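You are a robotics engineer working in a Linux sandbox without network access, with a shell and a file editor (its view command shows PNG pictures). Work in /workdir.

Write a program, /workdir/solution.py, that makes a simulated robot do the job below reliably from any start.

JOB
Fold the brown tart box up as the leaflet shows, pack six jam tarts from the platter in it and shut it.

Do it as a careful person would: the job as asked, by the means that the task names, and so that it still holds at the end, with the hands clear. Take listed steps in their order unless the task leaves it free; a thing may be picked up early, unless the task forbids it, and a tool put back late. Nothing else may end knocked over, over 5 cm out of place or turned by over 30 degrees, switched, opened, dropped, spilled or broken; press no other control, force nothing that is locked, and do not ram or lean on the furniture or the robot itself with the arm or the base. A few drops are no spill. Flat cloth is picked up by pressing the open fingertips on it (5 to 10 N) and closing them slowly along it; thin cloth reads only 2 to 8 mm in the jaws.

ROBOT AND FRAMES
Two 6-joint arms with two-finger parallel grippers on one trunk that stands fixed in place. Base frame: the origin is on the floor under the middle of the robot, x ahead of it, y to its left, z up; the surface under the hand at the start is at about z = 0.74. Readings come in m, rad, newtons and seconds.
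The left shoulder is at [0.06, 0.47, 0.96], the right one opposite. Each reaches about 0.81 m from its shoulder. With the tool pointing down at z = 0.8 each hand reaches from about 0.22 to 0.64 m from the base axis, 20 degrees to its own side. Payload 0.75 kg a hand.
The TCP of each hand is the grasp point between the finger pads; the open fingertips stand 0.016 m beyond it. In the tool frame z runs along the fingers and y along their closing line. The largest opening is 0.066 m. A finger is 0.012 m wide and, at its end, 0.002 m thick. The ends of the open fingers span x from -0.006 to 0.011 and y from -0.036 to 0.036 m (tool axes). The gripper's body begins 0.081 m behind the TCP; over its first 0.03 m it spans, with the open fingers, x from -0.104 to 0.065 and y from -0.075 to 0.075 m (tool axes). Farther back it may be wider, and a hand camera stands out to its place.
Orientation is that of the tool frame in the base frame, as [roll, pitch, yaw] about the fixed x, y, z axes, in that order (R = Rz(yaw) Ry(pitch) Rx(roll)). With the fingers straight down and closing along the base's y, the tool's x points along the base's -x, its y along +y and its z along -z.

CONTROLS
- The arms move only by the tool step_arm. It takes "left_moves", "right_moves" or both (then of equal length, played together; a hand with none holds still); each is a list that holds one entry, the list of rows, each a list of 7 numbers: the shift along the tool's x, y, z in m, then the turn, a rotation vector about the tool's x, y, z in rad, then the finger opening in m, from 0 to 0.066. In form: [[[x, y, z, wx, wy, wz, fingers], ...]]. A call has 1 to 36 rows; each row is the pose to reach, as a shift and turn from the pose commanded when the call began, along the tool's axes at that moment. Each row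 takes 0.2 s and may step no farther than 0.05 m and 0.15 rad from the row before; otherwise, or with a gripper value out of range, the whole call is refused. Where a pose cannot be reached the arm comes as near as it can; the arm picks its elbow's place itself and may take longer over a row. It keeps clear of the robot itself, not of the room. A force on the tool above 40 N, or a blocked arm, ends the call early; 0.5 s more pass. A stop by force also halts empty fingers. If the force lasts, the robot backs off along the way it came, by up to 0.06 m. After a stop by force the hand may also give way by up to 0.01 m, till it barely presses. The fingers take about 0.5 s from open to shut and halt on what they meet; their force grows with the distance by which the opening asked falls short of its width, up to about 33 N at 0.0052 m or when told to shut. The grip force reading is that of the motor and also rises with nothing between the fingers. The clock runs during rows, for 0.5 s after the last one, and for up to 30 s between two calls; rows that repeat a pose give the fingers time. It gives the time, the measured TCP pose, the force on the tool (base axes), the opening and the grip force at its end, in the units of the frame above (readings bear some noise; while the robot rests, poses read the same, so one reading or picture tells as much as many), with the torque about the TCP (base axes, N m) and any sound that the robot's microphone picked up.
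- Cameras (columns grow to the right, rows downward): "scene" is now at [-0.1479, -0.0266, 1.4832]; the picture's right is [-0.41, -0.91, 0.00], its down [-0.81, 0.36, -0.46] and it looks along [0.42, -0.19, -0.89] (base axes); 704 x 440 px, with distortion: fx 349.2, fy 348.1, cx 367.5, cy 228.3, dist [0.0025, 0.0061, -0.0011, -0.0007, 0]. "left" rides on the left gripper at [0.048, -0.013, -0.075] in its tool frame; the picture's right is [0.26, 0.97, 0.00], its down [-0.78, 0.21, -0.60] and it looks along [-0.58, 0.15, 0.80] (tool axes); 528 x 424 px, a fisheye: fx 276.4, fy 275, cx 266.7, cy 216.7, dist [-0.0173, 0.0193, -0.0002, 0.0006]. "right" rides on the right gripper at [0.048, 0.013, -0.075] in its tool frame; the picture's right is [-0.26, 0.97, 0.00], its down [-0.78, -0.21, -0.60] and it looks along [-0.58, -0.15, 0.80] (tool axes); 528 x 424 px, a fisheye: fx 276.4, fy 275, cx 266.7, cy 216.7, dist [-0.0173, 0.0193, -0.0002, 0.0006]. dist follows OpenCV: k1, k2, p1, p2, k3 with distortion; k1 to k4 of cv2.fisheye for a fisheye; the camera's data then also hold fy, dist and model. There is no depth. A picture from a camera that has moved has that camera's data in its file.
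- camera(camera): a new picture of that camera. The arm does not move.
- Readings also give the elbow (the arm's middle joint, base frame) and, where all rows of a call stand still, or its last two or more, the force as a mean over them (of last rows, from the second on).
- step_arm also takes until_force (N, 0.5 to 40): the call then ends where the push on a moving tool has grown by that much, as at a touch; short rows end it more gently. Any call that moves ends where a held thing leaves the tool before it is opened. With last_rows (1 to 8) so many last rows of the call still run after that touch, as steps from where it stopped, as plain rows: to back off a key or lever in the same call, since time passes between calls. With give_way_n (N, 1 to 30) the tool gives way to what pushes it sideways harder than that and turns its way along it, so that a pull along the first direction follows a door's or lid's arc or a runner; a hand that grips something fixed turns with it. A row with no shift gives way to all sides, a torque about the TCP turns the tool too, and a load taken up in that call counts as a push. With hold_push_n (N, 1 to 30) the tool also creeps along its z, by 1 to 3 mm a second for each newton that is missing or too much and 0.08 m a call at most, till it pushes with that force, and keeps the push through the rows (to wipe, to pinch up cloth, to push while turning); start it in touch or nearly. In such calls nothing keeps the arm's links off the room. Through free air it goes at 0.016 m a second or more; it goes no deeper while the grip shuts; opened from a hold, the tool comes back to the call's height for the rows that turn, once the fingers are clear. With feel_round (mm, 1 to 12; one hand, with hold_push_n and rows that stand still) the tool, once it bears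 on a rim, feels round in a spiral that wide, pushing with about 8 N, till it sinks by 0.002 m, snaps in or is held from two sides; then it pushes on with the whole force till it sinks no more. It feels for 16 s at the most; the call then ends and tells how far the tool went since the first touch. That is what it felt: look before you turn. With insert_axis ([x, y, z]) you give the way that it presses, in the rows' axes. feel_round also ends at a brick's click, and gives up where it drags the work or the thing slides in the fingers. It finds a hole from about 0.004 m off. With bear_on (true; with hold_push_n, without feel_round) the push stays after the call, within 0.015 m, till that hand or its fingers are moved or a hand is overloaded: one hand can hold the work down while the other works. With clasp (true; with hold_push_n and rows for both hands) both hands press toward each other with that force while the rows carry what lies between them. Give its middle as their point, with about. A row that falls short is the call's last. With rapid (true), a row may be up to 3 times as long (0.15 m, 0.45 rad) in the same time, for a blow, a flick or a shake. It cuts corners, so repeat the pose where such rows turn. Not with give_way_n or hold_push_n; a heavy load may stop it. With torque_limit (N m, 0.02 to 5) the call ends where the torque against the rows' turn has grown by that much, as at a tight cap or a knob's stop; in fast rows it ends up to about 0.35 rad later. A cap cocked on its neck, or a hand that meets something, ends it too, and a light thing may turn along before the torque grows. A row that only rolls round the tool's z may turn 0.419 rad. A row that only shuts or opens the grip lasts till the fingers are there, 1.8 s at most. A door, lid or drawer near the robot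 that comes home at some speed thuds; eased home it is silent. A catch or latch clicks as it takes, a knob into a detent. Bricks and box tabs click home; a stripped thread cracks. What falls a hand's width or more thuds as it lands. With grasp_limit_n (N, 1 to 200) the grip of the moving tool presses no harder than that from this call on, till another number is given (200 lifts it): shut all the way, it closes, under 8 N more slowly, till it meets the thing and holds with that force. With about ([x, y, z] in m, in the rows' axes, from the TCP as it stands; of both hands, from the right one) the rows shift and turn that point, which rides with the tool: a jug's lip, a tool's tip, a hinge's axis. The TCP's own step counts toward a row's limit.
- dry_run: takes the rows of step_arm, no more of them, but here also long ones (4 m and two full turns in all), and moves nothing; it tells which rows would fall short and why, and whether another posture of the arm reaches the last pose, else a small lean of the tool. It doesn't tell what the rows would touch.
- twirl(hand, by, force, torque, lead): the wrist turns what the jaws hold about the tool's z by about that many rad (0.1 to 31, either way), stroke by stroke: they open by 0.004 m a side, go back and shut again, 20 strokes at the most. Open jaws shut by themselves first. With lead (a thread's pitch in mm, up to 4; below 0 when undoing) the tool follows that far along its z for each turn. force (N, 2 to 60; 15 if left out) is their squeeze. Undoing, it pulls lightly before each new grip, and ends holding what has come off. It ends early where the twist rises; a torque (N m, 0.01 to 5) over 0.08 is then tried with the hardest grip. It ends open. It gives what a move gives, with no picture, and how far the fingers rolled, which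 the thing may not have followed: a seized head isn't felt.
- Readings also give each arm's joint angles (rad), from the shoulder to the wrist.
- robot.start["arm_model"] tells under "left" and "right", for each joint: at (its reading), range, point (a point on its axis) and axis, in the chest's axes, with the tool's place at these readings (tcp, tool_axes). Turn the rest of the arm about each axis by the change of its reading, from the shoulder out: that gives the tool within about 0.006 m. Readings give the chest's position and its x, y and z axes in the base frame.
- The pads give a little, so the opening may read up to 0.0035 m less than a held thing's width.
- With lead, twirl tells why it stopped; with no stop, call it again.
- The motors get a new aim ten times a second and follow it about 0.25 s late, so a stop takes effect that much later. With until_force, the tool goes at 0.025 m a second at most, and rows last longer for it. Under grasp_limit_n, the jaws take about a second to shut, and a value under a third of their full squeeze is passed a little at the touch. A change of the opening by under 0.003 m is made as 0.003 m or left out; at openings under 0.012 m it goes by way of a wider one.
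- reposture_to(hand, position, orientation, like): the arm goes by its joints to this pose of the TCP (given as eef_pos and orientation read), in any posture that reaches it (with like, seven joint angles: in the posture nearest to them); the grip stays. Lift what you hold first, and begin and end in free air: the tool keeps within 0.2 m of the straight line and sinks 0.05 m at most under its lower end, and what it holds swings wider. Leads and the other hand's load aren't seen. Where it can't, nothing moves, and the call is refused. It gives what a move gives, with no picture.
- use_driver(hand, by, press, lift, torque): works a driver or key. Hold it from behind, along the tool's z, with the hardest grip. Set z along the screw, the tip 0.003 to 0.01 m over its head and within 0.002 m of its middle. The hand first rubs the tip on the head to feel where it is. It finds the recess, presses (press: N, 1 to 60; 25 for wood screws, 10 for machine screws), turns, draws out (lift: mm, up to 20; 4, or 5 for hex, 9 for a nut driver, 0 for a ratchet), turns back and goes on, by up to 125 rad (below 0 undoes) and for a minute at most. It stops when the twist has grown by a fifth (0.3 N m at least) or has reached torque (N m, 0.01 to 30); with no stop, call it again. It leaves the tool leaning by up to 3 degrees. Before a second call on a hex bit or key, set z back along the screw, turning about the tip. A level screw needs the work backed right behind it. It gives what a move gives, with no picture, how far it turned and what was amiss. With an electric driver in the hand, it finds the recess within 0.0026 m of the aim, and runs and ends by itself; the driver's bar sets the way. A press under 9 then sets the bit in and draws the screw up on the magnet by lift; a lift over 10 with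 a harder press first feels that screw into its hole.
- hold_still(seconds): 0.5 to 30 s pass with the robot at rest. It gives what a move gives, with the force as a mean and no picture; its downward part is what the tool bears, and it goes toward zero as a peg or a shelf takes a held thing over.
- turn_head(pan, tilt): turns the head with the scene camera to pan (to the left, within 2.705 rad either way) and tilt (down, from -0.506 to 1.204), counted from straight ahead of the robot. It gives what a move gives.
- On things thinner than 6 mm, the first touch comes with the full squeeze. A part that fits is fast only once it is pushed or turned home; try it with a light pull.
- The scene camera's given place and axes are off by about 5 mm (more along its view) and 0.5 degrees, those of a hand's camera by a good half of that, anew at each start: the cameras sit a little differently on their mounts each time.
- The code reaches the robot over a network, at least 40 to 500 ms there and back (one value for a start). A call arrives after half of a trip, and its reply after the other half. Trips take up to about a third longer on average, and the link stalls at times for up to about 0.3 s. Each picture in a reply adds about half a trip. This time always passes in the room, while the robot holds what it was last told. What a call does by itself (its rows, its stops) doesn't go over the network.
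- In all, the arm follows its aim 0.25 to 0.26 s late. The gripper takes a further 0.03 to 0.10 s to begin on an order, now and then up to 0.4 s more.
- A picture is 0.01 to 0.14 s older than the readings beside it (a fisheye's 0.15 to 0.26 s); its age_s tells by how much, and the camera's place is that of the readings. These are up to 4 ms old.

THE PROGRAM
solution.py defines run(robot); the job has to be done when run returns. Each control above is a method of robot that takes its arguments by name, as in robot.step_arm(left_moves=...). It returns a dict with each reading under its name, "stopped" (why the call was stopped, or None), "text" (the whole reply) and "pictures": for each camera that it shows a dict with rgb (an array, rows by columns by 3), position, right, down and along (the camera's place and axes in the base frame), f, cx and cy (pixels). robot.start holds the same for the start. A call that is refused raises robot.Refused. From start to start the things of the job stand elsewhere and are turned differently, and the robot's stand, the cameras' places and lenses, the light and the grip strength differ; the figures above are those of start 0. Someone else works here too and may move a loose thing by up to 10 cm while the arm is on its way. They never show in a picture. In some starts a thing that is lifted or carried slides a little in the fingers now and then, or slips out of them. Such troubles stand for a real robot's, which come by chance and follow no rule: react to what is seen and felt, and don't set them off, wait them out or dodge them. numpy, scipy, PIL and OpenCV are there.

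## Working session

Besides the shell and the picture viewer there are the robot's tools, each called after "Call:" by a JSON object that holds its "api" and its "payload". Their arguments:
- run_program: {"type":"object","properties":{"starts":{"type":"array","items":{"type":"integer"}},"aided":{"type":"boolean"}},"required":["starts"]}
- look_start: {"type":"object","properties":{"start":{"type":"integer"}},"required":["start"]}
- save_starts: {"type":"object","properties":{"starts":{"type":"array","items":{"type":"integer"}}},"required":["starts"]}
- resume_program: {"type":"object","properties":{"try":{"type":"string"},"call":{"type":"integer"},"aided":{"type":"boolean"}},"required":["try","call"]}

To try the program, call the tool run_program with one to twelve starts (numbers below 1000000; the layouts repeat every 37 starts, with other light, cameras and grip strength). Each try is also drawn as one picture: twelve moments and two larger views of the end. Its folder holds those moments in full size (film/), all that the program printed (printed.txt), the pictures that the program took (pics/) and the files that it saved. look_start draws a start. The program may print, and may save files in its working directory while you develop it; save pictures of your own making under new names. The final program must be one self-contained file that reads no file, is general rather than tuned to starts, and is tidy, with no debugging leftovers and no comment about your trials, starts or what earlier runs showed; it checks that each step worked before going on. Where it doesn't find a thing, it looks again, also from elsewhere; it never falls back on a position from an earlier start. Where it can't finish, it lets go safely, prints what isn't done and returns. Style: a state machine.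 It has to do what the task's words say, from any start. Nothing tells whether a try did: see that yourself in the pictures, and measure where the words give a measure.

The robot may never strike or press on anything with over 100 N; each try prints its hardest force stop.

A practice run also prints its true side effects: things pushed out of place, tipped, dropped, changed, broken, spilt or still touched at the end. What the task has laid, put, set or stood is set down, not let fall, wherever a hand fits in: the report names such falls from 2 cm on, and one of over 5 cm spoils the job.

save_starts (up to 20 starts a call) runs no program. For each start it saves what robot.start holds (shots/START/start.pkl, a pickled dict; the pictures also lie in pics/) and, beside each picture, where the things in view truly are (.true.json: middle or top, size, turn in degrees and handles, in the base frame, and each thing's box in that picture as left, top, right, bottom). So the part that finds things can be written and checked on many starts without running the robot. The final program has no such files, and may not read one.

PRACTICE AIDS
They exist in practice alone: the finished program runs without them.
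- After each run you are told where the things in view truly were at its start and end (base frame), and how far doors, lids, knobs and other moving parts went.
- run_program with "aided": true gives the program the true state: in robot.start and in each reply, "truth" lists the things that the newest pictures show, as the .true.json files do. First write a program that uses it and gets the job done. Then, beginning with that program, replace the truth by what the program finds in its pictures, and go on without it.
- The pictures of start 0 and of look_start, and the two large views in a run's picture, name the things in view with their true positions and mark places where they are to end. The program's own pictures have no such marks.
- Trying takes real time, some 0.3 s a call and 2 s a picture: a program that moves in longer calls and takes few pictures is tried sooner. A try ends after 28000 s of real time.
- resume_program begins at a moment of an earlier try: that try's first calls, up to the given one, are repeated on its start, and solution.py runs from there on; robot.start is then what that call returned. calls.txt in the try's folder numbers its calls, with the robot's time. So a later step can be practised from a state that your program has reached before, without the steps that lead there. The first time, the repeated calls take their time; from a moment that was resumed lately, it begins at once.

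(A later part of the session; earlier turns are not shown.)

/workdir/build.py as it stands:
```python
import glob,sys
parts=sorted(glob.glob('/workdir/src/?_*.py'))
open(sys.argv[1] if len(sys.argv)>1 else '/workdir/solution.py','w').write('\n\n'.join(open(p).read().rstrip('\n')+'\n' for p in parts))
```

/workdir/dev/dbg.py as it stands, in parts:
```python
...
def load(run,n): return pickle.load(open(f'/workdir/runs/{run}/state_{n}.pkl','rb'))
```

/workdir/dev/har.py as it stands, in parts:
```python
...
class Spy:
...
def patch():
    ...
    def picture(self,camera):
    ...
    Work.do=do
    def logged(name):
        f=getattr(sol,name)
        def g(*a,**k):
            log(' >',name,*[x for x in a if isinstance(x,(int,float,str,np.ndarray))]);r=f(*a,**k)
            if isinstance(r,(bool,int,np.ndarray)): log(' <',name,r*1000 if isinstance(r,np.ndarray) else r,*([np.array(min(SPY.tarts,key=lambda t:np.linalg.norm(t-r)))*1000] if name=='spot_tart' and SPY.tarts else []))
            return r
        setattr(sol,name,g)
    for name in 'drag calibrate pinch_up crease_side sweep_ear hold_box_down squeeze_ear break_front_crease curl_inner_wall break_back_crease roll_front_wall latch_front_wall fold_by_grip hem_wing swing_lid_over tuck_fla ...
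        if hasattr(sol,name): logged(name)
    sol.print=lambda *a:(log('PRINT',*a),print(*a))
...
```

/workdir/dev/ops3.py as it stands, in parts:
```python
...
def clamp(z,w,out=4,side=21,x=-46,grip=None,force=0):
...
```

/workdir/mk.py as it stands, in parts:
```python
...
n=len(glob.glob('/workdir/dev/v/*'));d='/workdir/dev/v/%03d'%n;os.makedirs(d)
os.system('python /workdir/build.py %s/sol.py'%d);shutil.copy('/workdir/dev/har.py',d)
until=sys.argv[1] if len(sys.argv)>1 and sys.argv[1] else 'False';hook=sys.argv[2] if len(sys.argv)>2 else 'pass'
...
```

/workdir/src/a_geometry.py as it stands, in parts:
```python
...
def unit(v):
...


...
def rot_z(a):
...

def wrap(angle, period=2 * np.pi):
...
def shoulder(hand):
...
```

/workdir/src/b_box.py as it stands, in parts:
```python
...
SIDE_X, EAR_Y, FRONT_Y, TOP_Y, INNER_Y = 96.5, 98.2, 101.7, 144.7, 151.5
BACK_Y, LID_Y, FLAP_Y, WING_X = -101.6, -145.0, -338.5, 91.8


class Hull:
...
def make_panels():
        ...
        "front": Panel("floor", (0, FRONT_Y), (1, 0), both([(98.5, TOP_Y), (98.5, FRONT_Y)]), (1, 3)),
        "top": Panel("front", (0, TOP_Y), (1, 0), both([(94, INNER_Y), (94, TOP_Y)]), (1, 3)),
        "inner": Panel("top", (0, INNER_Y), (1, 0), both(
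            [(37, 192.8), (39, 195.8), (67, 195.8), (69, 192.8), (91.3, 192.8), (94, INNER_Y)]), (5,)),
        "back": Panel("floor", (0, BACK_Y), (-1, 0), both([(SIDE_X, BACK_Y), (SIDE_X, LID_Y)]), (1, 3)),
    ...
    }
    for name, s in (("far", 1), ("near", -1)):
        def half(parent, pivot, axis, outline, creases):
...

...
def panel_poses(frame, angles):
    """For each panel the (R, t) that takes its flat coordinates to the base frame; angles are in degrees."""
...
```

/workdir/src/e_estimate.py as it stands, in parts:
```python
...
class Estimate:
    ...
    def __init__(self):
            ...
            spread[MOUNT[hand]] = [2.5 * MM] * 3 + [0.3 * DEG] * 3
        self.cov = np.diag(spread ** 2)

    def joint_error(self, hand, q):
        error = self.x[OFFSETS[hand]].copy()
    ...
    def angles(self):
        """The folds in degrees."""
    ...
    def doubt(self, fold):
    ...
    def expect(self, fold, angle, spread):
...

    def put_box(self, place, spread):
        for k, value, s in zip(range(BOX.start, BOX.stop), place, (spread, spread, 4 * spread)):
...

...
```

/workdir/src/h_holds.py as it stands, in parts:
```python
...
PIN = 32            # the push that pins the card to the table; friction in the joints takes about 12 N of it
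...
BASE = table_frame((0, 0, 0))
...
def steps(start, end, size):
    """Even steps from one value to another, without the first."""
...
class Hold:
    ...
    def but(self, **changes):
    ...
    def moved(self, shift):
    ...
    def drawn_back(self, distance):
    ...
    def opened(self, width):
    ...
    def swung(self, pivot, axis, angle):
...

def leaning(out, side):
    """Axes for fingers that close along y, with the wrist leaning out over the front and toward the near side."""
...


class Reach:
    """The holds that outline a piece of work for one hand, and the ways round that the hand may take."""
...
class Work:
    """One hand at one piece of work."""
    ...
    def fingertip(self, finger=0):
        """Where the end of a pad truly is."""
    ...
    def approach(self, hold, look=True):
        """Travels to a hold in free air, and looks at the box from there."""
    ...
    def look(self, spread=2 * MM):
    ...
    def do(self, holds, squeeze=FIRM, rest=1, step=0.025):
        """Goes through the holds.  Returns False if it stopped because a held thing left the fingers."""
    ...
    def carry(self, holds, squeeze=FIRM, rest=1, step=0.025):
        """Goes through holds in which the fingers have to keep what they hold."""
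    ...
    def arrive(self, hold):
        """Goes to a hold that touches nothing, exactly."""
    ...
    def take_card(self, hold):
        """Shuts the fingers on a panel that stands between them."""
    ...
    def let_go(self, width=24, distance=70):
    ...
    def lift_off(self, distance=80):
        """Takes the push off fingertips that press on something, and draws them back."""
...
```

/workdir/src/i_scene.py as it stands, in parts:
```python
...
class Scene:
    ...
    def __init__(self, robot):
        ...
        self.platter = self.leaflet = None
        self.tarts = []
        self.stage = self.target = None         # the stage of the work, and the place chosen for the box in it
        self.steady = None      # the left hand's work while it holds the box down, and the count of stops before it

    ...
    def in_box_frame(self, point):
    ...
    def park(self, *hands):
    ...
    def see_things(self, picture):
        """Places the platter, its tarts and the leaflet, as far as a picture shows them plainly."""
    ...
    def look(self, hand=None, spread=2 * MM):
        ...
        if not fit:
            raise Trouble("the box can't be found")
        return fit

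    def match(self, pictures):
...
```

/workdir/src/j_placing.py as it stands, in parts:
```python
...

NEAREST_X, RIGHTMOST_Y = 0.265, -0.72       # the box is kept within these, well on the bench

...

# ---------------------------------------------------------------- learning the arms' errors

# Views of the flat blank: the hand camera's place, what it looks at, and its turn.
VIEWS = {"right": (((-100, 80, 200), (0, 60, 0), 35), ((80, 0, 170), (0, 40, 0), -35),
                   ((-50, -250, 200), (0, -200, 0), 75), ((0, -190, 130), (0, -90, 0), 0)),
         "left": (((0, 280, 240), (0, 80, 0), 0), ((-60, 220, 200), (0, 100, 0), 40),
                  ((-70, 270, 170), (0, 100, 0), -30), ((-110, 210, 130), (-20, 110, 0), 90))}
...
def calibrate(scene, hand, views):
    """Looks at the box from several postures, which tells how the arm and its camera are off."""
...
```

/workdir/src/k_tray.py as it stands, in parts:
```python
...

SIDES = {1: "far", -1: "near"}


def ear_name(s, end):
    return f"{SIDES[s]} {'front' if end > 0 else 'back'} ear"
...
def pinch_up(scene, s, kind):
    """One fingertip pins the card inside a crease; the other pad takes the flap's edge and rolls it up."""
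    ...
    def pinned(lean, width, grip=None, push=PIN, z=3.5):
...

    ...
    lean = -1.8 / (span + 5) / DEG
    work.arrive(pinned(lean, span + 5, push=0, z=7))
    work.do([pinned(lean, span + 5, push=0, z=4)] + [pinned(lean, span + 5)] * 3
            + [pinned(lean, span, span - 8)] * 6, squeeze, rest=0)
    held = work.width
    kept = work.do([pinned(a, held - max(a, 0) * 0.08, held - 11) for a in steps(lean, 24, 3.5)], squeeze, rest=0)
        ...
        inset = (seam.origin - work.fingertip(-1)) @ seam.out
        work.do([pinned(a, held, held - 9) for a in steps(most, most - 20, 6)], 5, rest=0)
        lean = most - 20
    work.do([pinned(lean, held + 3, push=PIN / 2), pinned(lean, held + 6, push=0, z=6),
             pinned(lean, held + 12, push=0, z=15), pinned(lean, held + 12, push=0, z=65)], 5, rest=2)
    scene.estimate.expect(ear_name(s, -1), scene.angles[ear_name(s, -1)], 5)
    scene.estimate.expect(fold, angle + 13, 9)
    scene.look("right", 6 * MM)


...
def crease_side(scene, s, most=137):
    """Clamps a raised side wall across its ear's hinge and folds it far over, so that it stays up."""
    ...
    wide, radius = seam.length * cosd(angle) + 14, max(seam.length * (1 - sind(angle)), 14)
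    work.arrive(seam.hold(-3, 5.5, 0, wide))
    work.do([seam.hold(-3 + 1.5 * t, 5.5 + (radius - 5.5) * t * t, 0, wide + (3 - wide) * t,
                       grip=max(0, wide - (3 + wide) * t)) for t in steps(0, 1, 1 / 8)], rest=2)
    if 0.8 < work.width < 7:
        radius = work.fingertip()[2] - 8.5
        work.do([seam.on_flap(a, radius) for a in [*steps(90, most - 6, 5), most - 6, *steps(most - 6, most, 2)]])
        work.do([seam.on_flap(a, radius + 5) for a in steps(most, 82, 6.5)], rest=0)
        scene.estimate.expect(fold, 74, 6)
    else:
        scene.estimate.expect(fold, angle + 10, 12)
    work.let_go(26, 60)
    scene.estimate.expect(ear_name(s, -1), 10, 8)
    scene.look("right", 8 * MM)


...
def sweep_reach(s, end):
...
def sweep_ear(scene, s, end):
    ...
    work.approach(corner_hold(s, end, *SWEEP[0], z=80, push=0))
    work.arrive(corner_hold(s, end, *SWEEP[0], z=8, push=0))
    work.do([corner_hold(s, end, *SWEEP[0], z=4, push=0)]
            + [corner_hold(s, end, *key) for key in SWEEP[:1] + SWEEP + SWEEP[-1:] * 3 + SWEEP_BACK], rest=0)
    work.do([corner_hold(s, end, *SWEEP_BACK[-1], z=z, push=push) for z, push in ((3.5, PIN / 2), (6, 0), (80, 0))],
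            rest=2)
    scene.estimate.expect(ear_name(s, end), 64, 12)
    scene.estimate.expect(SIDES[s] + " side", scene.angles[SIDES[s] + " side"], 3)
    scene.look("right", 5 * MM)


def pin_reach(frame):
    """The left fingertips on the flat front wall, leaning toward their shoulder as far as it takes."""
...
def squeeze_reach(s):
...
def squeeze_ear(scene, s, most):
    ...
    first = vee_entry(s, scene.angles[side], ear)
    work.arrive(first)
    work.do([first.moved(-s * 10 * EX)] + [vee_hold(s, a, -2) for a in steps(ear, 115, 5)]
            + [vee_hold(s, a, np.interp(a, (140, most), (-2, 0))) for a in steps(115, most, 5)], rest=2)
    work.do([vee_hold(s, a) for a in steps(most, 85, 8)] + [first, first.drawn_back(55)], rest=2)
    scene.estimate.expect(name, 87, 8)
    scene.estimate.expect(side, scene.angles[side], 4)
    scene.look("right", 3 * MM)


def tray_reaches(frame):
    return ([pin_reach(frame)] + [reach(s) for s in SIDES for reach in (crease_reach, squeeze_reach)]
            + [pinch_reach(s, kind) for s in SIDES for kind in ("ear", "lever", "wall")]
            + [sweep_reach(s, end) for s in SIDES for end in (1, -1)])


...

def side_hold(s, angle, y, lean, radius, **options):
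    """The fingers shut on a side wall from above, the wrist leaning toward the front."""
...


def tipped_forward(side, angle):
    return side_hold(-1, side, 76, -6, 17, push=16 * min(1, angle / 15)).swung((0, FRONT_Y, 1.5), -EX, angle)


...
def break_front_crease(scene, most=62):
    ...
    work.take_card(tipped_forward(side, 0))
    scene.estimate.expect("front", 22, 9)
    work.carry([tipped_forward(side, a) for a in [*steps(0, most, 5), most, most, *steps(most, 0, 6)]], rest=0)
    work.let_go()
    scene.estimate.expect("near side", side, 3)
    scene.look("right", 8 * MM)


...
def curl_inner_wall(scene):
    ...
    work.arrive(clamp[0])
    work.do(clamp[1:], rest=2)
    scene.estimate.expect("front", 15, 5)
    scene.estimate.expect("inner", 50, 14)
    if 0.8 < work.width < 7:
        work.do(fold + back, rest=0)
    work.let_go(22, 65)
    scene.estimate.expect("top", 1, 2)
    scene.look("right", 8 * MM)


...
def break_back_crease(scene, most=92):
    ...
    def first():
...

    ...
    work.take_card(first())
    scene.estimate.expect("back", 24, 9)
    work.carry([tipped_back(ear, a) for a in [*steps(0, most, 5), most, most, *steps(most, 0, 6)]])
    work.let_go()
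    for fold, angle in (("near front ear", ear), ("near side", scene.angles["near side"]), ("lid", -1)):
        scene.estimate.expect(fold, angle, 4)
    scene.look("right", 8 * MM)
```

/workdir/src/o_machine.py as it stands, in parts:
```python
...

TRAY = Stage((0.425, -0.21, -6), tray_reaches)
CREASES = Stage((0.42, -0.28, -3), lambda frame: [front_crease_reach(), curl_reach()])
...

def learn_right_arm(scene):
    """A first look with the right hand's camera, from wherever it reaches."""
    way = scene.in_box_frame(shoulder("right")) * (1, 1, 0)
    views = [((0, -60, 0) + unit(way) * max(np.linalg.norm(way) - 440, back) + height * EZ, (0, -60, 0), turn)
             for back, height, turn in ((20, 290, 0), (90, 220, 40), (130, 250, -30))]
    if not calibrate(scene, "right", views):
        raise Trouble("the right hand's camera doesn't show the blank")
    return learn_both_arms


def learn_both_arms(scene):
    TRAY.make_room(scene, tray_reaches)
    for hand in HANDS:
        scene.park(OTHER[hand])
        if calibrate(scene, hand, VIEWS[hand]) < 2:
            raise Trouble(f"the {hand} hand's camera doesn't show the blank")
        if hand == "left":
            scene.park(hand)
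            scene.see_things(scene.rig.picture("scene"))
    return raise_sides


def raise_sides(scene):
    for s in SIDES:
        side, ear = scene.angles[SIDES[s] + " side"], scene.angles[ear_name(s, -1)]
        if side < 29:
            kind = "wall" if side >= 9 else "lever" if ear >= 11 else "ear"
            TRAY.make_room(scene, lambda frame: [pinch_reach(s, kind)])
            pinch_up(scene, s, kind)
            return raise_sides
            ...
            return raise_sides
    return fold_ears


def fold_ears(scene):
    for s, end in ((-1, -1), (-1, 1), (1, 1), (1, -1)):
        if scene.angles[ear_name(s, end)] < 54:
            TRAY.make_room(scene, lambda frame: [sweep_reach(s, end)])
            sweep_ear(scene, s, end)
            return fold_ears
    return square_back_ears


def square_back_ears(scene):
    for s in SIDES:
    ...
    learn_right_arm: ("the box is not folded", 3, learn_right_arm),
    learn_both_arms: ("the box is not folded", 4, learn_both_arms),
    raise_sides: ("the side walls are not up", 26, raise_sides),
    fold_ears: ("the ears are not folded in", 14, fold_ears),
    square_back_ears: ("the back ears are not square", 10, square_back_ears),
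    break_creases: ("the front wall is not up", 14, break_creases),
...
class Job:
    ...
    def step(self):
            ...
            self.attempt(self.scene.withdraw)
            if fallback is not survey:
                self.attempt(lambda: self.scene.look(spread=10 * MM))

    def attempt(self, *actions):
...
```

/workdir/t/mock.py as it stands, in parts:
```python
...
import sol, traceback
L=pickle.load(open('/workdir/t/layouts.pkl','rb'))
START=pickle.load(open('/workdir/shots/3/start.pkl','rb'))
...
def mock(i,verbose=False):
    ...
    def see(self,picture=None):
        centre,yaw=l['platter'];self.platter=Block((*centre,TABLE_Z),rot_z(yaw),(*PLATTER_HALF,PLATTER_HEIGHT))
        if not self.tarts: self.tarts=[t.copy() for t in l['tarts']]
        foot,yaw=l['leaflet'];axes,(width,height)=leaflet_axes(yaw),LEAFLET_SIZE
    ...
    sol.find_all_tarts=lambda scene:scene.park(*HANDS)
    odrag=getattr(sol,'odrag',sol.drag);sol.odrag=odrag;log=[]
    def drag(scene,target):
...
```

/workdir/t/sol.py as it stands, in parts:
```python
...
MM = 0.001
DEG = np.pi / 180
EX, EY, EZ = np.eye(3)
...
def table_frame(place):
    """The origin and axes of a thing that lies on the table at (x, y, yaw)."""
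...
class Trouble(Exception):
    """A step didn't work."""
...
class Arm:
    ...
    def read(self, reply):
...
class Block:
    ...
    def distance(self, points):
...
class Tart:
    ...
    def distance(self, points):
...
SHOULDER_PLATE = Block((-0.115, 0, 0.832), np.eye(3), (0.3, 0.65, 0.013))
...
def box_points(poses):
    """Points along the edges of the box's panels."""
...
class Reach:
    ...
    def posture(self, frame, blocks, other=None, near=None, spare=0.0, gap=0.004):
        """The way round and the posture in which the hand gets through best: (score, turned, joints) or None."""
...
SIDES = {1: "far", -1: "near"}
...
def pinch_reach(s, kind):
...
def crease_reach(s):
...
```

```bash
cd /workdir/runs; grep -v "  do " 135_start3/log.txt | cut -c1-190; grep -B3 -A1 '!' 135_start3/log.txt | cut -c1-150
```

```text
   0    0.0 == survey
   6    8.2   fit s [98.] at [ 442.2 -211.3   -7.5] err [ 3.2  2.7 -0.5]  
   6    8.2 == learn_right_arm
   6    8.2  > calibrate right
   9   11.5   fit sr [98. 86.] at [ 441.7 -208.6   -7.5] err [ 2.7  5.4 -0.5]  
  12   15.0   fit sr [99. 88.] at [ 441.3 -207.7   -7.5] err [ 2.3  6.3 -0.5]  
  15   19.4   fit sr [ 99. 100.] at [ 441.8 -211.7   -7.3] err [ 2.8  2.3 -0.3]  
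  15   19.4  < calibrate 3
  15   19.4 == learn_both_arms
  15   19.4  > drag [ 0.4 -0.2 -0.1]
  18   25.6   fit sr [98. 89.] at [ 441.3 -212.1   -7.4] err [ 2.3  1.9 -0.4]  
  22   31.6   fit sr [100.  98.] at [ 428.8 -234.9   -6.9] err [2.8 1.1 0.1]  
  23   36.4  > calibrate left
  26   40.5   fit sl [100.  94.] at [ 429.  -235.1   -6.9] err [3.  0.9 0.1]  
  29   45.1   fit sl [100.  91.] at [ 429.3 -235.4   -6.9] err [3.3 0.6 0.1]  
  33   55.6   fit sl [99. 97.] at [ 429.4 -235.6   -6.9] err [3.4 0.4 0.1]  
  33   55.6  < calibrate 3
  36   67.6  > calibrate right
  39   72.3   fit sr [97. 93.] at [ 428.6 -235.6   -7. ] err [2.6 0.4 0. ]  
  42   77.1   fit sr [100.  96.] at [ 428.5 -235.8   -7. ] err [2.5 0.2 0. ]  
  45   83.0   fit sr [100.  89.] at [ 428.3 -235.5   -7. ] err [2.3 0.5 0. ]  
  48   87.6   fit sr [100.  84.] at [ 428.5 -235.3   -7. ] err [2.5 0.7 0. ]  
  48   87.6  < calibrate 4
  48   87.6 == raise_sides
  48   87.6  > pinch_up 1 ear
  51   91.9   fit sr [100. 100.] at [ 428.6 -235.3   -6.9] err [2.6 0.7 0.1]  
  61  108.3   fit sr [100.  99.] at [ 429.4 -231.9   -6.7] err [2.4 1.1 0.3]  fbe20/20
  61  108.3 == raise_sides
  61  108.3  > pinch_up 1 lever
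  64  113.2   fit sr [100.  98.] at [ 429.  -232.    -6.7] err [2.  1.  0.3]  fbe20/20
  76  131.2   fit sr [100.  96.] at [ 424.7 -231.2   -6.9] err [2.7 0.8 0.1]  fs15/15 fbe21/21
  76  131.2 == raise_sides
  76  131.2  > pinch_up 1 wall
  79  134.4   fit sr [100.  95.] at [ 424.6 -231.4   -6.9] err [2.6 0.6 0.1]  fs15/15 fbe21/21
  88  149.0   fit sr [100.  96.] at [ 419.3 -230.2   -7.3] err [ 2.3  0.8 -0.3]  fs31/31 fbe20/21
  88  149.0 == raise_sides
  88  149.0  > crease_side 1
  91  152.4   fit sr [100.  96.] at [ 419.3 -230.3   -7.2] err [ 2.3  0.7 -0.2]  fs31/31 fbe21/21
 100  169.5   fit sr [100.  94.] at [ 420.7 -233.1   -7.8] err [2.7 0.9 0.2]  fs71/71 fbe6/5
 100  169.5 == raise_sides
 100  169.5  > pinch_up -1 ear
 103  174.8   fit sr [100.  95.] at [ 420.8 -232.7   -7.7] err [2.8 1.3 0.3]  fs71/71 fbe6/5
 114  192.6   fit sr [100.  90.] at [ 421.8 -232.2   -7.9] err [2.8 0.8 0.1]  fs71/71 fbe6/5 nbe19/21
 114  192.6 == raise_sides
 114  192.6  > pinch_up -1 lever
 117  197.7   fit sr [100. 100.] at [ 422.  -232.8   -7.9] err [3.  0.2 0.1]  fs71/71 fbe6/5 nbe20/21
 129  215.8   fit sr [100.  89.] at [ 424.2 -232.3   -8. ] err [ 3.2  0.7 -0. ]  fs71/71 fbe6/5 ns18/20 nbe20/20
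 129  215.8 == raise_sides
 129  215.8  > pinch_up -1 wall
 132  218.9   fit sr [100.  93.] at [ 424.5 -232.    -8. ] err [ 3.5  1.  -0. ]  fs71/71 fbe6/5 ns18/20 nbe20/20
 140  232.8    ! step_arm ['stopped in row 3 (right hand): the force on the tool passed its limit at 40 N (the readings are from after the stop); the commanded pose is now the measured one']
 140  232.8 PRINT Trying again, as the right hand was stopped (stopped in row 3 (right hand): the force on the tool passed its limit at 40 N (the readings are from after the stop); the comma
 142  235.9   fit s [100.] at [ 432.7 -232.4   -8.1] err [ 3.7  0.6 -0.1]  fs71/71 fbe6/5 ns18/34* nbe19/20
 142  235.9 == raise_sides
 142  235.9  > pinch_up -1 wall
 145  238.9   fit sr [99. 94.] at [ 434.6 -232.4   -8.3] err [ 5.6  0.6 -0.3]  fs71/71 fbe6/5 ns19/34* nbe19/20
 153  253.4    ! step_arm ['stopped in row 4 (right hand): the held thing left the tool; the commanded pose is now the measured one']
 156  255.5   fit sr [ 99. 100.] at [ 446.6 -234.2   -8.4] err [ 2.6  0.8 -0.4]  fs71/71 fbe6/5 ns50/50 nbe20/20
 156  255.5 == raise_sides
 156  255.5  > crease_side -1
 159  258.7   fit sr [100. 100.] at [ 446.8 -234.4   -8.4] err [ 2.8  0.6 -0.4]  fs71/71 fbe6/5 ns50/50 nbe20/20
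 170  277.0   fit sr [100.  98.] at [ 447.1 -237.7   -9.2] err [ 2.1  0.3 -0.2]  fs71/70 fbe6/5 ns72/72 nbe5/9
 170  277.0 == raise_sides
 170  277.0 == fold_ears
 170  277.0  > sweep_ear -1 -1
 173  280.6   fit sr [99. 96.] at [ 447.  -237.6   -9.2] err [ 2.   0.4 -0.2]  fs71/70 fbe6/5 ns72/72 nbe5/9
 179  293.1   fit sr [96. 91.] at [ 447.8 -233.7   -9.5] err [ 1.8  0.3 -0.5]  fs71/70 fbe6/5 ns71/70 nbe61/61
 179  293.1 == fold_ears
 179  293.1  > sweep_ear -1 1
 182  297.6   fit sr [100.  97.] at [ 447.4 -233.5   -9.7] err [ 1.4  0.5 -0.7]  fs71/70 fbe6 ns70/70 nbe61/61
 191  313.3   fit sr [97. 95.] at [ 446.  -237.6   -9.3] err [ 2.   1.4 -0.3]  fs71/70 fbe6 ns70/71 nfe64/64 nbe60/60
 191  313.3 == fold_ears
 191  313.3  > sweep_ear 1 1
 194  317.5   fit sr [100.  99.] at [ 446.2 -238.4   -9.3] err [ 2.2  0.6 -0.3]  fs71/70 fbe6/5 ns70/71 nfe64/64 nbe60
 202  332.3   fit sr [100.  59.] at [ 446.1 -242.5   -9.4] err [ 2.1  0.5 -0.4]  fs70/69 ffe63/63 fbe6/5 ns70/71 nfe64/64 nbe60
 202  332.3 == fold_ears
 202  332.3  > sweep_ear 1 -1
 205  336.7   fit sr [100. 100.] at [ 445.5 -242.6   -9.5] err [ 1.5  0.4 -0.5]  fs70/69 ffe63/63 fbe6/5 ns70/71 nfe64 nbe60/60
 212  350.1   fit sr [100.  75.] at [ 449.4 -241.    -9.3] err [ 2.4  1.  -0.3]  fs70/70 ffe63/63 fbe64/64 ns70/71 nfe64 nbe60/60
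 212  350.1 == fold_ears
 212  350.1 == square_back_ears
 212  350.1  > hold_box_down
 216  359.4   fit sl [100.  69.] at [ 449.6 -241.    -9.4] err [ 2.6  1.  -0.4]  fs70/70 ffe63/63 fbe64 ns70/71 nfe64/64 nbe60/60
 218  364.0  > squeeze_ear 1 165
 221  367.1   fit sr [100.  94.] at [ 450.3 -242.    -9.4] err [ 2.3  0.  -0.4]  fs70/70 ffe63/63 fbe64/64 ns70/71 nfe64/64 nbe60
 229  383.2   fit sr [100.  90.] at [ 450.1 -242.1   -9.4] err [ 2.1  0.9 -0.4]  fs71/71 ffe63/63 fbe88/88 ns70/71 nfe64/64 nbe60
 229  383.2 == square_back_ears
 229  383.2  > hold_box_down
 229  383.2  > squeeze_ear -1 165
 232  387.5   fit sr [100.  90.] at [ 449.7 -242.    -9.3] err [ 1.7  1.  -0.3]  fs71 ffe63/63 fbe88 ns70/71 nfe64/64 nbe60/60
 240  403.2   fit sr [100.  89.] at [ 449.9 -242.4   -9.2] err [ 1.9  0.6 -0.2]  fs71/71 ffe63/63 fbe88 ns71/72 nfe64/64 nbe86/86
 240  403.2 == square_back_ears
 242  412.0 == break_creases
 242  412.0 stopped by harness
 137  227.5     do r pinch_up 1626 miss [ 0.4 -0.  -0.3] w 51.5/46 sq 9 F [-1.  0. 16.]
 138  229.8     do r pinch_up 1629 miss [ 0.2 -0.1 -0.1] w 47.0/40 sq 8 F [-3. -2. 18.]
 139  231.5     do r pinch_up 1632 miss [-2.2 -0.1  0.2] w 41.0/35 sq 7 F [-5. -3. 24.]
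 140  232.8    ! step_arm ['stopped in row 3 (right hand): the force on the tool passed its limit at 40 N (the readings are from after the stop); the 
 140  232.8     do r pinch_up 1636 miss [0.9 0.4 7.4] w 35.2/32 sq 5 F [-2. -1.  1.]
--
 150  247.4     do r pinch_up 1626 miss [1.8 0.7 0.3] w 47.5/46 sq 6 F [ 1. -0. 15.]
 151  249.7     do r pinch_up 1629 miss [ 0.8  0.9 -0.8] w 39.0/36 sq 8 F [-3. -1. 21.]
 152  251.5     do r pinch_up 1632 miss [ 0.6  0.7 -0.8] w 30.5/27 sq 5 F [-5. -2. 23.]
 153  253.4    ! step_arm ['stopped in row 4 (right hand): the held thing left the tool; the commanded pose is now the measured one']
 153  253.4     do r pinch_up 1636 miss [2.9 0.8 0.5] w 22.0/22 sq 2 F [-1. -1.  2.]
```

```bash
cd /workdir/t; cat > feas3.py <<'EOF'
from common import *
def show(name,reaches,yaws=(-35,-25,-12,0,10,18),xs=np.arange(.28,.55,.025),ys=np.arange(-.40,-.04,.03),spare=.008):
    print(name,'cols y',ys[-1].round(3),'..',ys[0],'yaws',yaws)
    for x in xs[::-1]:
        row=''
        for yaw in yaws:
            for y in ys[::-1]:
                f=table_frame((x,y,yaw*DEG));R=reaches(f)
                k=next((k for k,r in enumerate(R) if not r.posture(f,[SHOULDER_PLATE],spare=spare)),None)
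                row+='.' if k is None else '0123456789abcdefgh'[k]
            row+='  '
        print('  %.3f'%x,row)
if __name__=='__main__':
  for s in (1,-1):
    R=[pinch_reach(s,k) for k in('ear','lever','wall')]+[crease_reach(s)]
    show(SIDES[s],lambda f:R)
EOF
time python feas3.py; cd ../runs; grep -v "  do " 135_start27/log.txt | cut -c1-190 | head -40
```

```text
far cols y -0.04 .. -0.4 yaws (-35, -25, -12, 0, 10, 18)
  0.530 0000000000...  000000000000.  0000000000000  0000000000000  0000000000000  0000000000000  
  0.505 0000000......  00000000.....  000000000.111  0000000000111  0000000000111  0000000000000  
  0.480 00000........  000000.......  0000000...311  0000000011111  0000000011111  000000001112.  
  0.455 000..........  0000........1  00000.....111  000000.311111  0000000111111  000000011112.  
  0.430 00...........  000.........1  0000.....1111  00000..111111  0000011111111  000001111112.  
  0.405 0............  00..........1  000......1111  000....111111  0000.31111111  0000111111112  
  0.380 .............  0..........31  00.......1111  00.....111111  000..11111111  0001111111112  
  0.355 ............1  ...........11  0........3111  00.....111111  00...11111111  00..111111111  
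  0.330 ...........11  ..........111  .........1111  0......111111  0....11111111  00..111111111  
  0.305 3333333333311  ..........111  .........1111  .......311111  0....11111111  0...111111112  
  0.280 1111111111111  3333333333111  3333333311111  .......111111  ......1111111  ....111111111  
near cols y -0.04 .. -0.4 yaws (-35, -25, -12, 0, 10, 18)
  0.530 000..........  00...........  033..........  12333........  11133333.....  1111333333...  
  0.505 00...........  00...........  3............  233..........  12333........  1123333......  
  0.480 00...........  0............  .............  33...........  233..........  1333.........  
  0.455 0............  .............  .............  .............  33...........  333..........  
  0.430 0111111111111  .............  .............  .............  .............  3............  
  0.405 0000000000000  0000000000000  1111111111111  .............  .............  .............  
  0.380 0000000000000  0000000000000  0000000000000  1111111111111  2222222222222  .............  
  0.355 0000000000000  0000000000000  0000000000000  0000000000000  0000000000000  1111111111111  
  0.330 0000000000000  0000000000000  0000000000000  0000000000000  0000000000000  0000000000000  
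  0.305 0000000000000  0000000000000  0000000000000  0000000000000  0000000000000  0000000000000  
  0.280 0000000000000  0000000000000  0000000000000  0000000000000  0000000000000  0000000000000  
   0    0.0 == survey
   6    8.2   fit s [80.] at [ 340.6 -245.8  -30.7] err [2.6 0.2 0.3]  
   6    8.2 == learn_right_arm
   6    8.2  > calibrate right
   9   11.1   fit sr [79. 89.] at [ 335.4 -247.9  -30.8] err [-2.6 -1.9  0.2]  
  12   15.1   fit sr [82. 91.] at [ 335.2 -245.8  -30.9] err [-2.8  0.2  0.1]  
  15   19.6   fit sr [78. 89.] at [ 335.1 -243.2  -31.1] err [-2.9  2.8 -0.1]  
  15   19.6  < calibrate 3
  15   19.6 == learn_both_arms
  15   19.6  > drag [ 0.4 -0.2 -0.1]
  18   25.8   fit sr [78. 96.] at [ 334.5 -243.8  -31.1] err [-3.5  2.2 -0.1]  
  22   33.0   fit sr [23. 18.] at [ 410.3 -216.7  -12.2] err [-14.7  -9.7  15.8]  
  22   33.0   fit s [40.] at [ 405.8 -194.5  -16.5] err [-19.2  12.5  11.5]  
  22   33.0   fit sr [93. 99.] at [ 419.8 -201.9  -27.9] err [-5.2  5.1  0.1]  
  22   33.0  > drag [ 0.4 -0.2 -0.1]
  25   37.1   fit sr [93. 98.] at [ 419.8 -202.   -27.9] err [-5.2  5.   0.1]  
  29   44.0   fit sr [34. 22.] at [ 406.5 -212.4  -15.4] err [-23.5   3.6  12.6]  
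  29   44.0   fit s [28.] at [ 402.7 -197.3  -10.1] err [-27.3  18.7  17.9]  
  29   44.0   fit sr [ 94. 100.] at [ 423.2 -209.6  -27.1] err [-6.8  6.4  0.9]  
  30   49.9  > calibrate left
  33   54.2   fit sl [93. 96.] at [ 427.2 -214.9  -28. ] err [-2.8  1.1  0. ]  
  33   54.2  < calibrate 1
  33   54.2 PRINT Trying again, as the left hand's camera doesn't show the blank.
  35   58.2   fit s [93.] at [ 427.3 -214.7  -27.9] err [-2.7  1.3  0.1]  
  35   58.2 == learn_both_arms
  35   58.2  > drag [ 0.4 -0.2 -0.1]
  39   66.2   fit sr [93. 98.] at [ 426.9 -215.1  -28. ] err [-3.1  0.9  0. ]  
  43   73.2   fit sr [38. 24.] at [ 414.8 -207.4  -16.6] err [-19.2  -1.4  10.4]  
  43   73.2   fit s [22.] at [ 403.7 -196.7   -8.6] err [-30.3   9.3  18.4]  
  43   73.2   fit sr [ 95. 100.] at [ 431.3 -204.   -26.9] err [-2.7  2.   0.1]  
  43   73.2  > drag [ 0.4 -0.2 -0.1]
  46   77.4   fit sr [96. 98.] at [ 431.1 -204.   -27. ] err [-2.9  2.  -0. ]  
  50   84.6   fit sr [32. 24.] at [ 412.3 -206.2  -15.3] err [-21.7  -0.2  11.7]  
  50   84.6   fit s [24.] at [ 404.4 -195.6   -9. ] err [-29.6  10.4  18. ]  
  50   84.6   fit sr [ 95. 100.] at [ 431.  -204.   -26.9] err [-3.   2.   0.1]  
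  51   90.7  > calibrate left
  54   95.1   fit sl [95. 96.] at [ 431.6 -204.4  -27. ] err [-2.4  1.6 -0. ]  
  54   95.1  < calibrate 1
  54   95.1 PRINT Trying again, as the left hand's camera doesn't show the blank.
  56   99.2   fit s [96.] at [ 431.7 -204.2  -27. ] err [-2.3  1.8  0. ]  
real	0m13.092s
user	0m12.431s
sys	0m0.213s
```

View /workdir/start0/pics/000_scene.png

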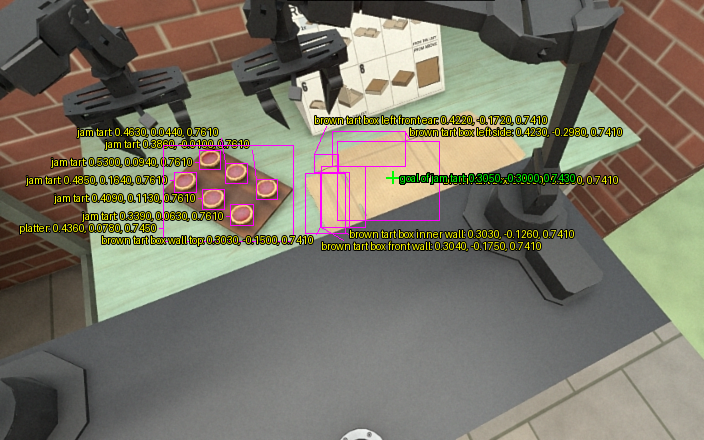

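```bash
cd /workdir; python - <<'EOF'
import pickle
L=pickle.load(open('t/layouts.pkl','rb'))
print({i:len(l['tarts']) for i,l in L.items() if len(l['tarts'])!=6})
p='src/j_placing.py';s=open(p).read()
a=s.index('NEAREST_X');b=s.index('# ---------------------------------------------------------------- learning')
s=s[:a]+'''NEAREST_X, RIGHTMOST_Y = 0.265, -0.72       # the bench reaches at least this far


def apart(a, b):
    """How far two places of the box are from each other, a turn counted at the distance of its corners."""
    return np.linalg.norm((np.asarray(a) - b) * [1, 1, 0.2], axis=-1)


def standing_sides(scene):
    return [s for s in SIDES if scene.angles[SIDES[s] + " side"] > 55]


class Stage:
    """Pieces of work that share a place of the box, and the place where the arms do them best, if there is one."""

    def __init__(self, place, reaches):
        self.place, self.reaches = place and np.array([place[0], place[1], place[2] * DEG]), reaches

    def choose(self, scene, reaches):
        """The nearest place to the best one that the box can be brought to and that suits some work."""
        start, shifts = scene.estimate.place, np.arange(-0.15, 0.151, 0.015)
        best = start.copy() if self.place is None else self.place.copy()
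        turns = np.arange(-40, 41, 5) * DEG if standing_sides(scene) else [start[2] - best[2]]
        places = best + list(itertools.product(shifts, shifts, turns))
        places = places[np.argsort(apart(places, best))]
        flat = box_points(panel_poses(BASE, scene.angles)) - BASE[0]

        def outline(place):
            return table_frame(place)[0] + flat @ rot_z(place[2]).T

        def room(place):
            return min(thing.distance(outline(place)).min() for thing in scene.things)

        scene.bench_from = np.minimum(scene.bench_from, outline(start).min(0)[:2])
        on_the_way = min(room(start), 0.008) - 0.002
        for spare in (0.012, 0.004):
            order = list(range(len(reaches(scene.frame))))
            for place in places[apart(places, best) < apart(places[0], best) + 0.15]:
                frame = table_frame(place)
                if (outline(place).min(0)[:2] < scene.bench_from - 0.002).any() or room(place) < 0.006 + spare:
                    continue
                work = reaches(frame)
                failed = next((k for k in order if not work[k].posture(frame, scene.obstacles, spare=spare)), None)
                if failed is not None:
                    order.insert(0, order.pop(order.index(failed)))
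                elif all(room(start + (place - start) * t) > on_the_way for t in (0.2, 0.4, 0.6, 0.8)):
                    return place
        return None

    def make_room(self, scene, reaches):
        """Sees to it that the box stands where the next piece of work can be done."""
        def suits():
            return all(reach.posture(scene.frame, scene.obstacles) for reach in reaches(scene.frame))

        if scene.stage is not self:
            scene.stage, scene.target = self, self.choose(scene, self.reaches)
        for attempt in range(4):
            if suits() and (scene.target is None or attempt > 1 or apart(scene.estimate.place, scene.target) < 0.025):
                return
            if attempt or scene.target is None:
                scene.target = self.choose(scene, reaches if scene.target is None or attempt > 1 else self.reaches)
            if scene.target is None:
                break
            move_box(scene, scene.target)
        if not suits():
            raise Trouble("there is no room to work on the box")


def move_box(scene, target):
    """Slides the box to a place: by a side wall if one stands, else under the right hand's fingertips."""
    def slide(hold):
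        shift = scene.in_box_frame(table_frame(target)[0])
        turn = wrap(target[2] - scene.estimate.place[2]) / DEG if by_wall else 0
        count = int(max(np.linalg.norm(shift) / 15, abs(turn) / 3.5)) + 2
        return [hold.swung(np.zeros(3), EZ, turn * t).moved(shift * t) for t in np.linspace(0, 1, count)]

    def reach(hold):
        first, *_, last = slide(hold)
        return Reach("right", [first.drawn_back(70), first, last, last.drawn_back(70)])

    scene.park("left")
    by_wall = standing_sides(scene)
    if by_wall:
        holds = [side_hold(s, scene.angles[SIDES[s] + " side"], y, lean, 20).opened(26)
                 for s in by_wall for y, lean in ((-10, 0), (-30, -18), (10, 18))]
    else:
        holds = [Hold((0, y, 3.5), -EZ, closing, 60) for y in (0, -55) for closing in (EX, EY)]
    options = [(reach(hold).posture(scene.frame, scene.obstacles, spare=0.002), hold) for hold in holds]
    if not any(best for best, _ in options):
        raise Trouble("the box can't be reached to move it")
    hold = max((option for option in options if option[0]), key=lambda option: option[0][0])[1]
    work = Work(scene, reach(hold))
    work.approach(hold.drawn_back(70))
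    way = slide(hold.but(width=3, grip=0) if by_wall else hold)
    if by_wall:
        work.arrive(hold)
        work.take_card(way[0])
        scene.estimate.put_box(target, 6 * MM)
        work.carry(way)
        work.let_go(26)
    else:
        push = 7 * unit(way[-1].middle - way[0].middle) - 24 * EZ
        work.arrive(hold.drawn_back(5))
        scene.estimate.put_box(target, 10 * MM)
        work.do([hold.but(push=12 * -EZ)] + [hold.but(push=push) for hold in way[:1] + way + way[-1:]], rest=0)
        work.lift_off(100)
    scene.look("right")


'''+s[b:]
s=s.replace('''NEAREST_X, RIGHTMOST_Y = 0.265, -0.72       # the bench reaches at least this far


''','')
s=s.replace('''# Views of the flat blank:''','''# Views of the box:''')
open(p,'w').write(s)

p='src/i_scene.py';s=open(p).read()
s=s.replace('''        self.tarts = []
''','''        self.tarts = []
        self.bench_from = (0.265, -0.72)        # the bench is known to reach this near and this far to the right
''')
open(p,'w').write(s)

p='src/k_tray.py';s=open(p).read()
s=s.replace('''SIDES = {1: "far", -1: "near"}


''','')
a=s.index('def side_hold');b=s.index('def tipped_forward')
sh=s[a:b];s=s[:a]+s[b:]
s=s.replace('''def tray_reaches(frame):
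    return ([pin_reach(frame)] + [reach(s) for s in SIDES for reach in (crease_reach, squeeze_reach)]
            + [pinch_reach(s, kind) for s in SIDES for kind in ("ear", "lever", "wall")]
            + [sweep_reach(s, end) for s in SIDES for end in (1, -1)])''','''def side_reaches(s):
    return [pinch_reach(s, kind) for kind in ("ear", "lever", "wall")] + [crease_reach(s)]


def ear_reaches(frame):
    return [pin_reach(frame)] + [squeeze_reach(s) for s in SIDES] + [sweep_reach(s, end) for s in SIDES for end in (1, -1)]''')
s=s.replace('''    work.arrive(pinned(lean, span + 5, push=0, z=7))
''','''    work.arrive(pinned(lean, span + 5, push=0, z=7))
    scene.estimate.expect(ear_name(s, -1), scene.angles[ear_name(s, -1)], 5)
    scene.estimate.expect(fold, angle + 13, 9)
''')
s=s.replace('''5, rest=2)
    scene.estimate.expect(ear_name(s, -1), scene.angles[ear_name(s, -1)], 5)
    scene.estimate.expect(fold, angle + 13, 9)
''','''5, rest=2)
''')
s=s.replace("work.do([pinned(a, held, held - 9) for a in steps(most, most - 20, 6)], 5, rest=0)","work.do([pinned(a, held, held - 9, 0.7 * PIN) for a in steps(most, most - 20, 6)], 5, rest=0)")
s=s.replace('''    work.arrive(seam.hold(-3, 5.5, 0, wide))
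''','''    work.arrive(seam.hold(-3, 5.5, 0, wide))
    scene.estimate.expect(fold, angle + 10, 12)
    scene.estimate.expect(ear_name(s, -1), 10, 8)
''')
s=s.replace('''        radius = work.fingertip()[2] - 8.5
''','''        radius = work.fingertip()[2] - 8.5
        scene.estimate.expect(fold, 72, 6)
''')
s=s.replace('''rest=0)
        scene.estimate.expect(fold, 74, 6)
    else:
        scene.estimate.expect(fold, angle + 10, 12)
    work.let_go(26, 60)
    scene.estimate.expect(ear_name(s, -1), 10, 8)
''','''rest=0)
    work.let_go(26, 60)
''')
s=s.replace('''z=8, push=0))
''','''z=8, push=0))
    scene.estimate.expect(ear_name(s, end), 62, 12)
    scene.estimate.expect(SIDES[s] + " side", scene.angles[SIDES[s] + " side"], 3)
''')
s=s.replace('''            rest=2)
    scene.estimate.expect(ear_name(s, end), 64, 12)
    scene.estimate.expect(SIDES[s] + " side", scene.angles[SIDES[s] + " side"], 3)
''','''            rest=2)
''')
s=s.replace('''    work.arrive(first)
''','''    work.arrive(first)
    scene.estimate.expect(name, 87, 8)
    scene.estimate.expect(side, scene.angles[side], 4)
''')
s=s.replace('''rest=2)
    scene.estimate.expect(name, 87, 8)
    scene.estimate.expect(side, scene.angles[side], 4)
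''','''rest=2)
''')
s=s.replace('''    scene.estimate.expect("front", 22, 9)
''','''    scene.estimate.expect("front", 22, 9)
    scene.estimate.expect("near side", side, 3)
''').replace('''    work.let_go()
    scene.estimate.expect("near side", side, 3)
''','''    work.let_go()
''')
s=s.replace('''    work.do(clamp[1:], rest=2)
    scene.estimate.expect("front", 15, 5)
    scene.estimate.expect("inner", 50, 14)
''','''    for fold, angle, spread in (("front", 15, 5), ("top", 1, 2), ("inner", 50, 14)):
        scene.estimate.expect(fold, angle, spread)
    work.do(clamp[1:], rest=2)
''').replace('''    scene.estimate.expect("top", 1, 2)
''','')
s=s.replace('''    scene.estimate.expect("back", 24, 9)
''','''    for fold, angle, spread in (("back", 24, 9), ("lid", -1, 4), ("near front ear", ear, 4),
                                ("near side", scene.angles["near side"], 4)):
        scene.estimate.expect(fold, angle, spread)
''').replace('''    for fold, angle in (("near front ear", ear), ("near side", scene.angles["near side"]), ("lid", -1)):
        scene.estimate.expect(fold, angle, 4)
''','')
open(p,'w').write(s)

p='src/h_holds.py';s=open(p).read()
s=s.replace("def leaning(",sh+"def leaning(")
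open(p,'w').write(s)
p='src/b_box.py';s=open(p).read()
s=s.replace('''WING_X = -101.6, -145.0, -338.5, 91.8
''','''WING_X = -101.6, -145.0, -338.5, 91.8
SIDES = {1: "far", -1: "near"}
''').replace('''for name, s in (("far", 1), ("near", -1)):''','for s, name in SIDES.items():')
open(p,'w').write(s)

p='src/e_estimate.py';s=open(p).read()
s=s.replace('''        self.cov = np.diag(spread ** 2)
''','''        self.cov = np.diag(spread ** 2)
        self.last_seen = self.angles
''')
s=s.replace('''    def put_box(''','''    def doubt_folds(self):
        """After a step has gone wrong, its folds may be anywhere between what was seen and what was expected."""
        for fold, angle in self.angles.items():
            seen = self.last_seen[fold]
            self.expect(fold, (angle + seen) / 2, abs(angle - seen) / 3 + max(self.doubt(fold), 2))

    def put_box(''')
open(p,'w').write(s)
p='src/i_scene.py';s=open(p).read()
s=s.replace('''            raise Trouble("the box can't be found")
''','''            raise Trouble("the box can't be found")
        self.estimate.last_seen = self.angles
''')
open(p,'w').write(s)

p='src/o_machine.py';s=open(p).read()
s=s.replace('''TRAY = Stage((0.425, -0.21, -6), tray_reaches)''','''FAR_SIDE = Stage(None, lambda frame: side_reaches(1))
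TRAY = Stage((0.425, -0.21, -6), lambda frame: ear_reaches(frame) + side_reaches(-1))''')
a=s.index('def learn_right_arm');b=s.index('def fold_ears')
s=s[:a]+'''def learn_right_arm(scene):
    """Looks at the blank with the right hand's camera: from wherever it reaches, then from close by."""
    way = scene.in_box_frame(shoulder("right")) * (1, 1, 0)
    views = [((0, -60, 0) + unit(way) * max(np.linalg.norm(way) - 440, back) + height * EZ, (0, -60, 0), turn)
             for back, height, turn in ((20, 290, 0), (90, 220, 40), (130, 250, -30))]
    used = calibrate(scene, "right", views)
    if used:
        FAR_SIDE.make_room(scene, FAR_SIDE.reaches)
    if used + calibrate(scene, "right", VIEWS["right"]) < 4:
        raise Trouble("the right hand's camera doesn't show the blank")
    return raise_sides


def raise_sides(scene):
    for s, stage in ((1, FAR_SIDE), (-1, TRAY)):
        side, ear = scene.angles[SIDES[s] + " side"], scene.angles[ear_name(s, -1)]
        if side < 29:
            kind = "wall" if side >= 9 else "lever" if ear >= 11 else "ear"
            stage.make_room(scene, lambda frame: [pinch_reach(s, kind)])
            pinch_up(scene, s, kind)
            return raise_sides
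        if side < 66:
            stage.make_room(scene, lambda frame: [crease_reach(s)])
            crease_side(scene, s)
            return raise_sides
    return fold_ears


'''+s[b:]
s=s.replace('''            return fold_ears
    return square_back_ears
''','''            return fold_ears
    return learn_left_arm


def learn_left_arm(scene):
    scene.park("right")
    scene.see_things(scene.rig.picture("scene"))
    TRAY.make_room(scene, ear_reaches)
    scene.park("right")
    if calibrate(scene, "left", VIEWS["left"]) < 2:
        raise Trouble("the left hand's camera doesn't show the box")
    return square_back_ears
''')
s=s.replace('''    learn_both_arms: ("the box is not folded", 4, learn_both_arms),
''','').replace('''    square_back_ears: (''','''    learn_left_arm: ("the box is only partly folded", 3, learn_left_arm),
    square_back_ears: (''')
s=s.replace('''            if fallback is not survey:
''','''            if fallback is not survey:
                self.scene.estimate.doubt_folds()
''')
open(p,'w').write(s)
s=open('t/mock.py').read()
s=s.replace("sol.drag","sol.move_box").replace("for t in l['tarts']]","for t in l['tarts'][:6]]")
open('t/mock.py','w').write(s)
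s=open('dev/har.py').read()
s=s.replace("'drag calibrate","'move_box calibrate").replace("isinstance(x,(int,float,str,np.ndarray))]","isinstance(x,(int,float,str))],*[x*1000 for x in a if isinstance(x,np.ndarray)]")
open('dev/har.py','w').write(s)
EOF
cd t; (python mock.py "range(0,37,2)" > /tmp/m0.txt 2>&1 &) ; sleep 3; timeout 570 python mock.py "range(1,37,2)" > /tmp/m1.txt 2>&1; cat /tmp/m0.txt /tmp/m1.txt | sed 's/break_(420,-280,-3) break_(420,-190,-3)/BB/;s/fold_l(405,-155,0)/F/;s/clock.*tartmoves//' | cut -c1-230
```

```text
{17: 8, 26: 9, 29: 8}
0 FAIL learn_right_arm there is no room to work on the box ['learn_right_arm', 'make_room'] 
Traceback (most recent call last):
  File "/workdir/t/mock.py", line 79, in <module>
    for i in ids: mock(i,len(ids)==1)
                  ~~~~^^^^^^^^^^^^^^^
  File "/workdir/t/mock.py", line 71, in mock
    try: job.runs[st]+=1;job.state=st(scene)
                                   ~~^^^^^^^
  File "/workdir/t/sol.py", line 2506, in break_creases
    curl_inner_wall(scene)
    ~~~~~~~~~~~~~~~^^^^^^^
  File "/workdir/t/sol.py", line 1863, in curl_inner_wall
    work.do(fold + back, rest=0)
            ~~~~~^~~~~~
TypeError: can only concatenate str (not "list") to str
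Traceback (most recent call last):
  File "/workdir/t/mock.py", line 79, in <module>
    for i in ids: mock(i,len(ids)==1)
                  ~~~~^^^^^^^^^^^^^^^
  File "/workdir/t/mock.py", line 71, in mock
    try: job.runs[st]+=1;job.state=st(scene)
                                   ~~^^^^^^^
  File "/workdir/t/sol.py", line 2506, in break_creases
    curl_inner_wall(scene)
    ~~~~~~~~~~~~~~~^^^^^^^
  File "/workdir/t/sol.py", line 1863, in curl_inner_wall
    work.do(fold + back, rest=0)
            ~~~~~^~~~~~
TypeError: can only concatenate str (not "list") to str
```

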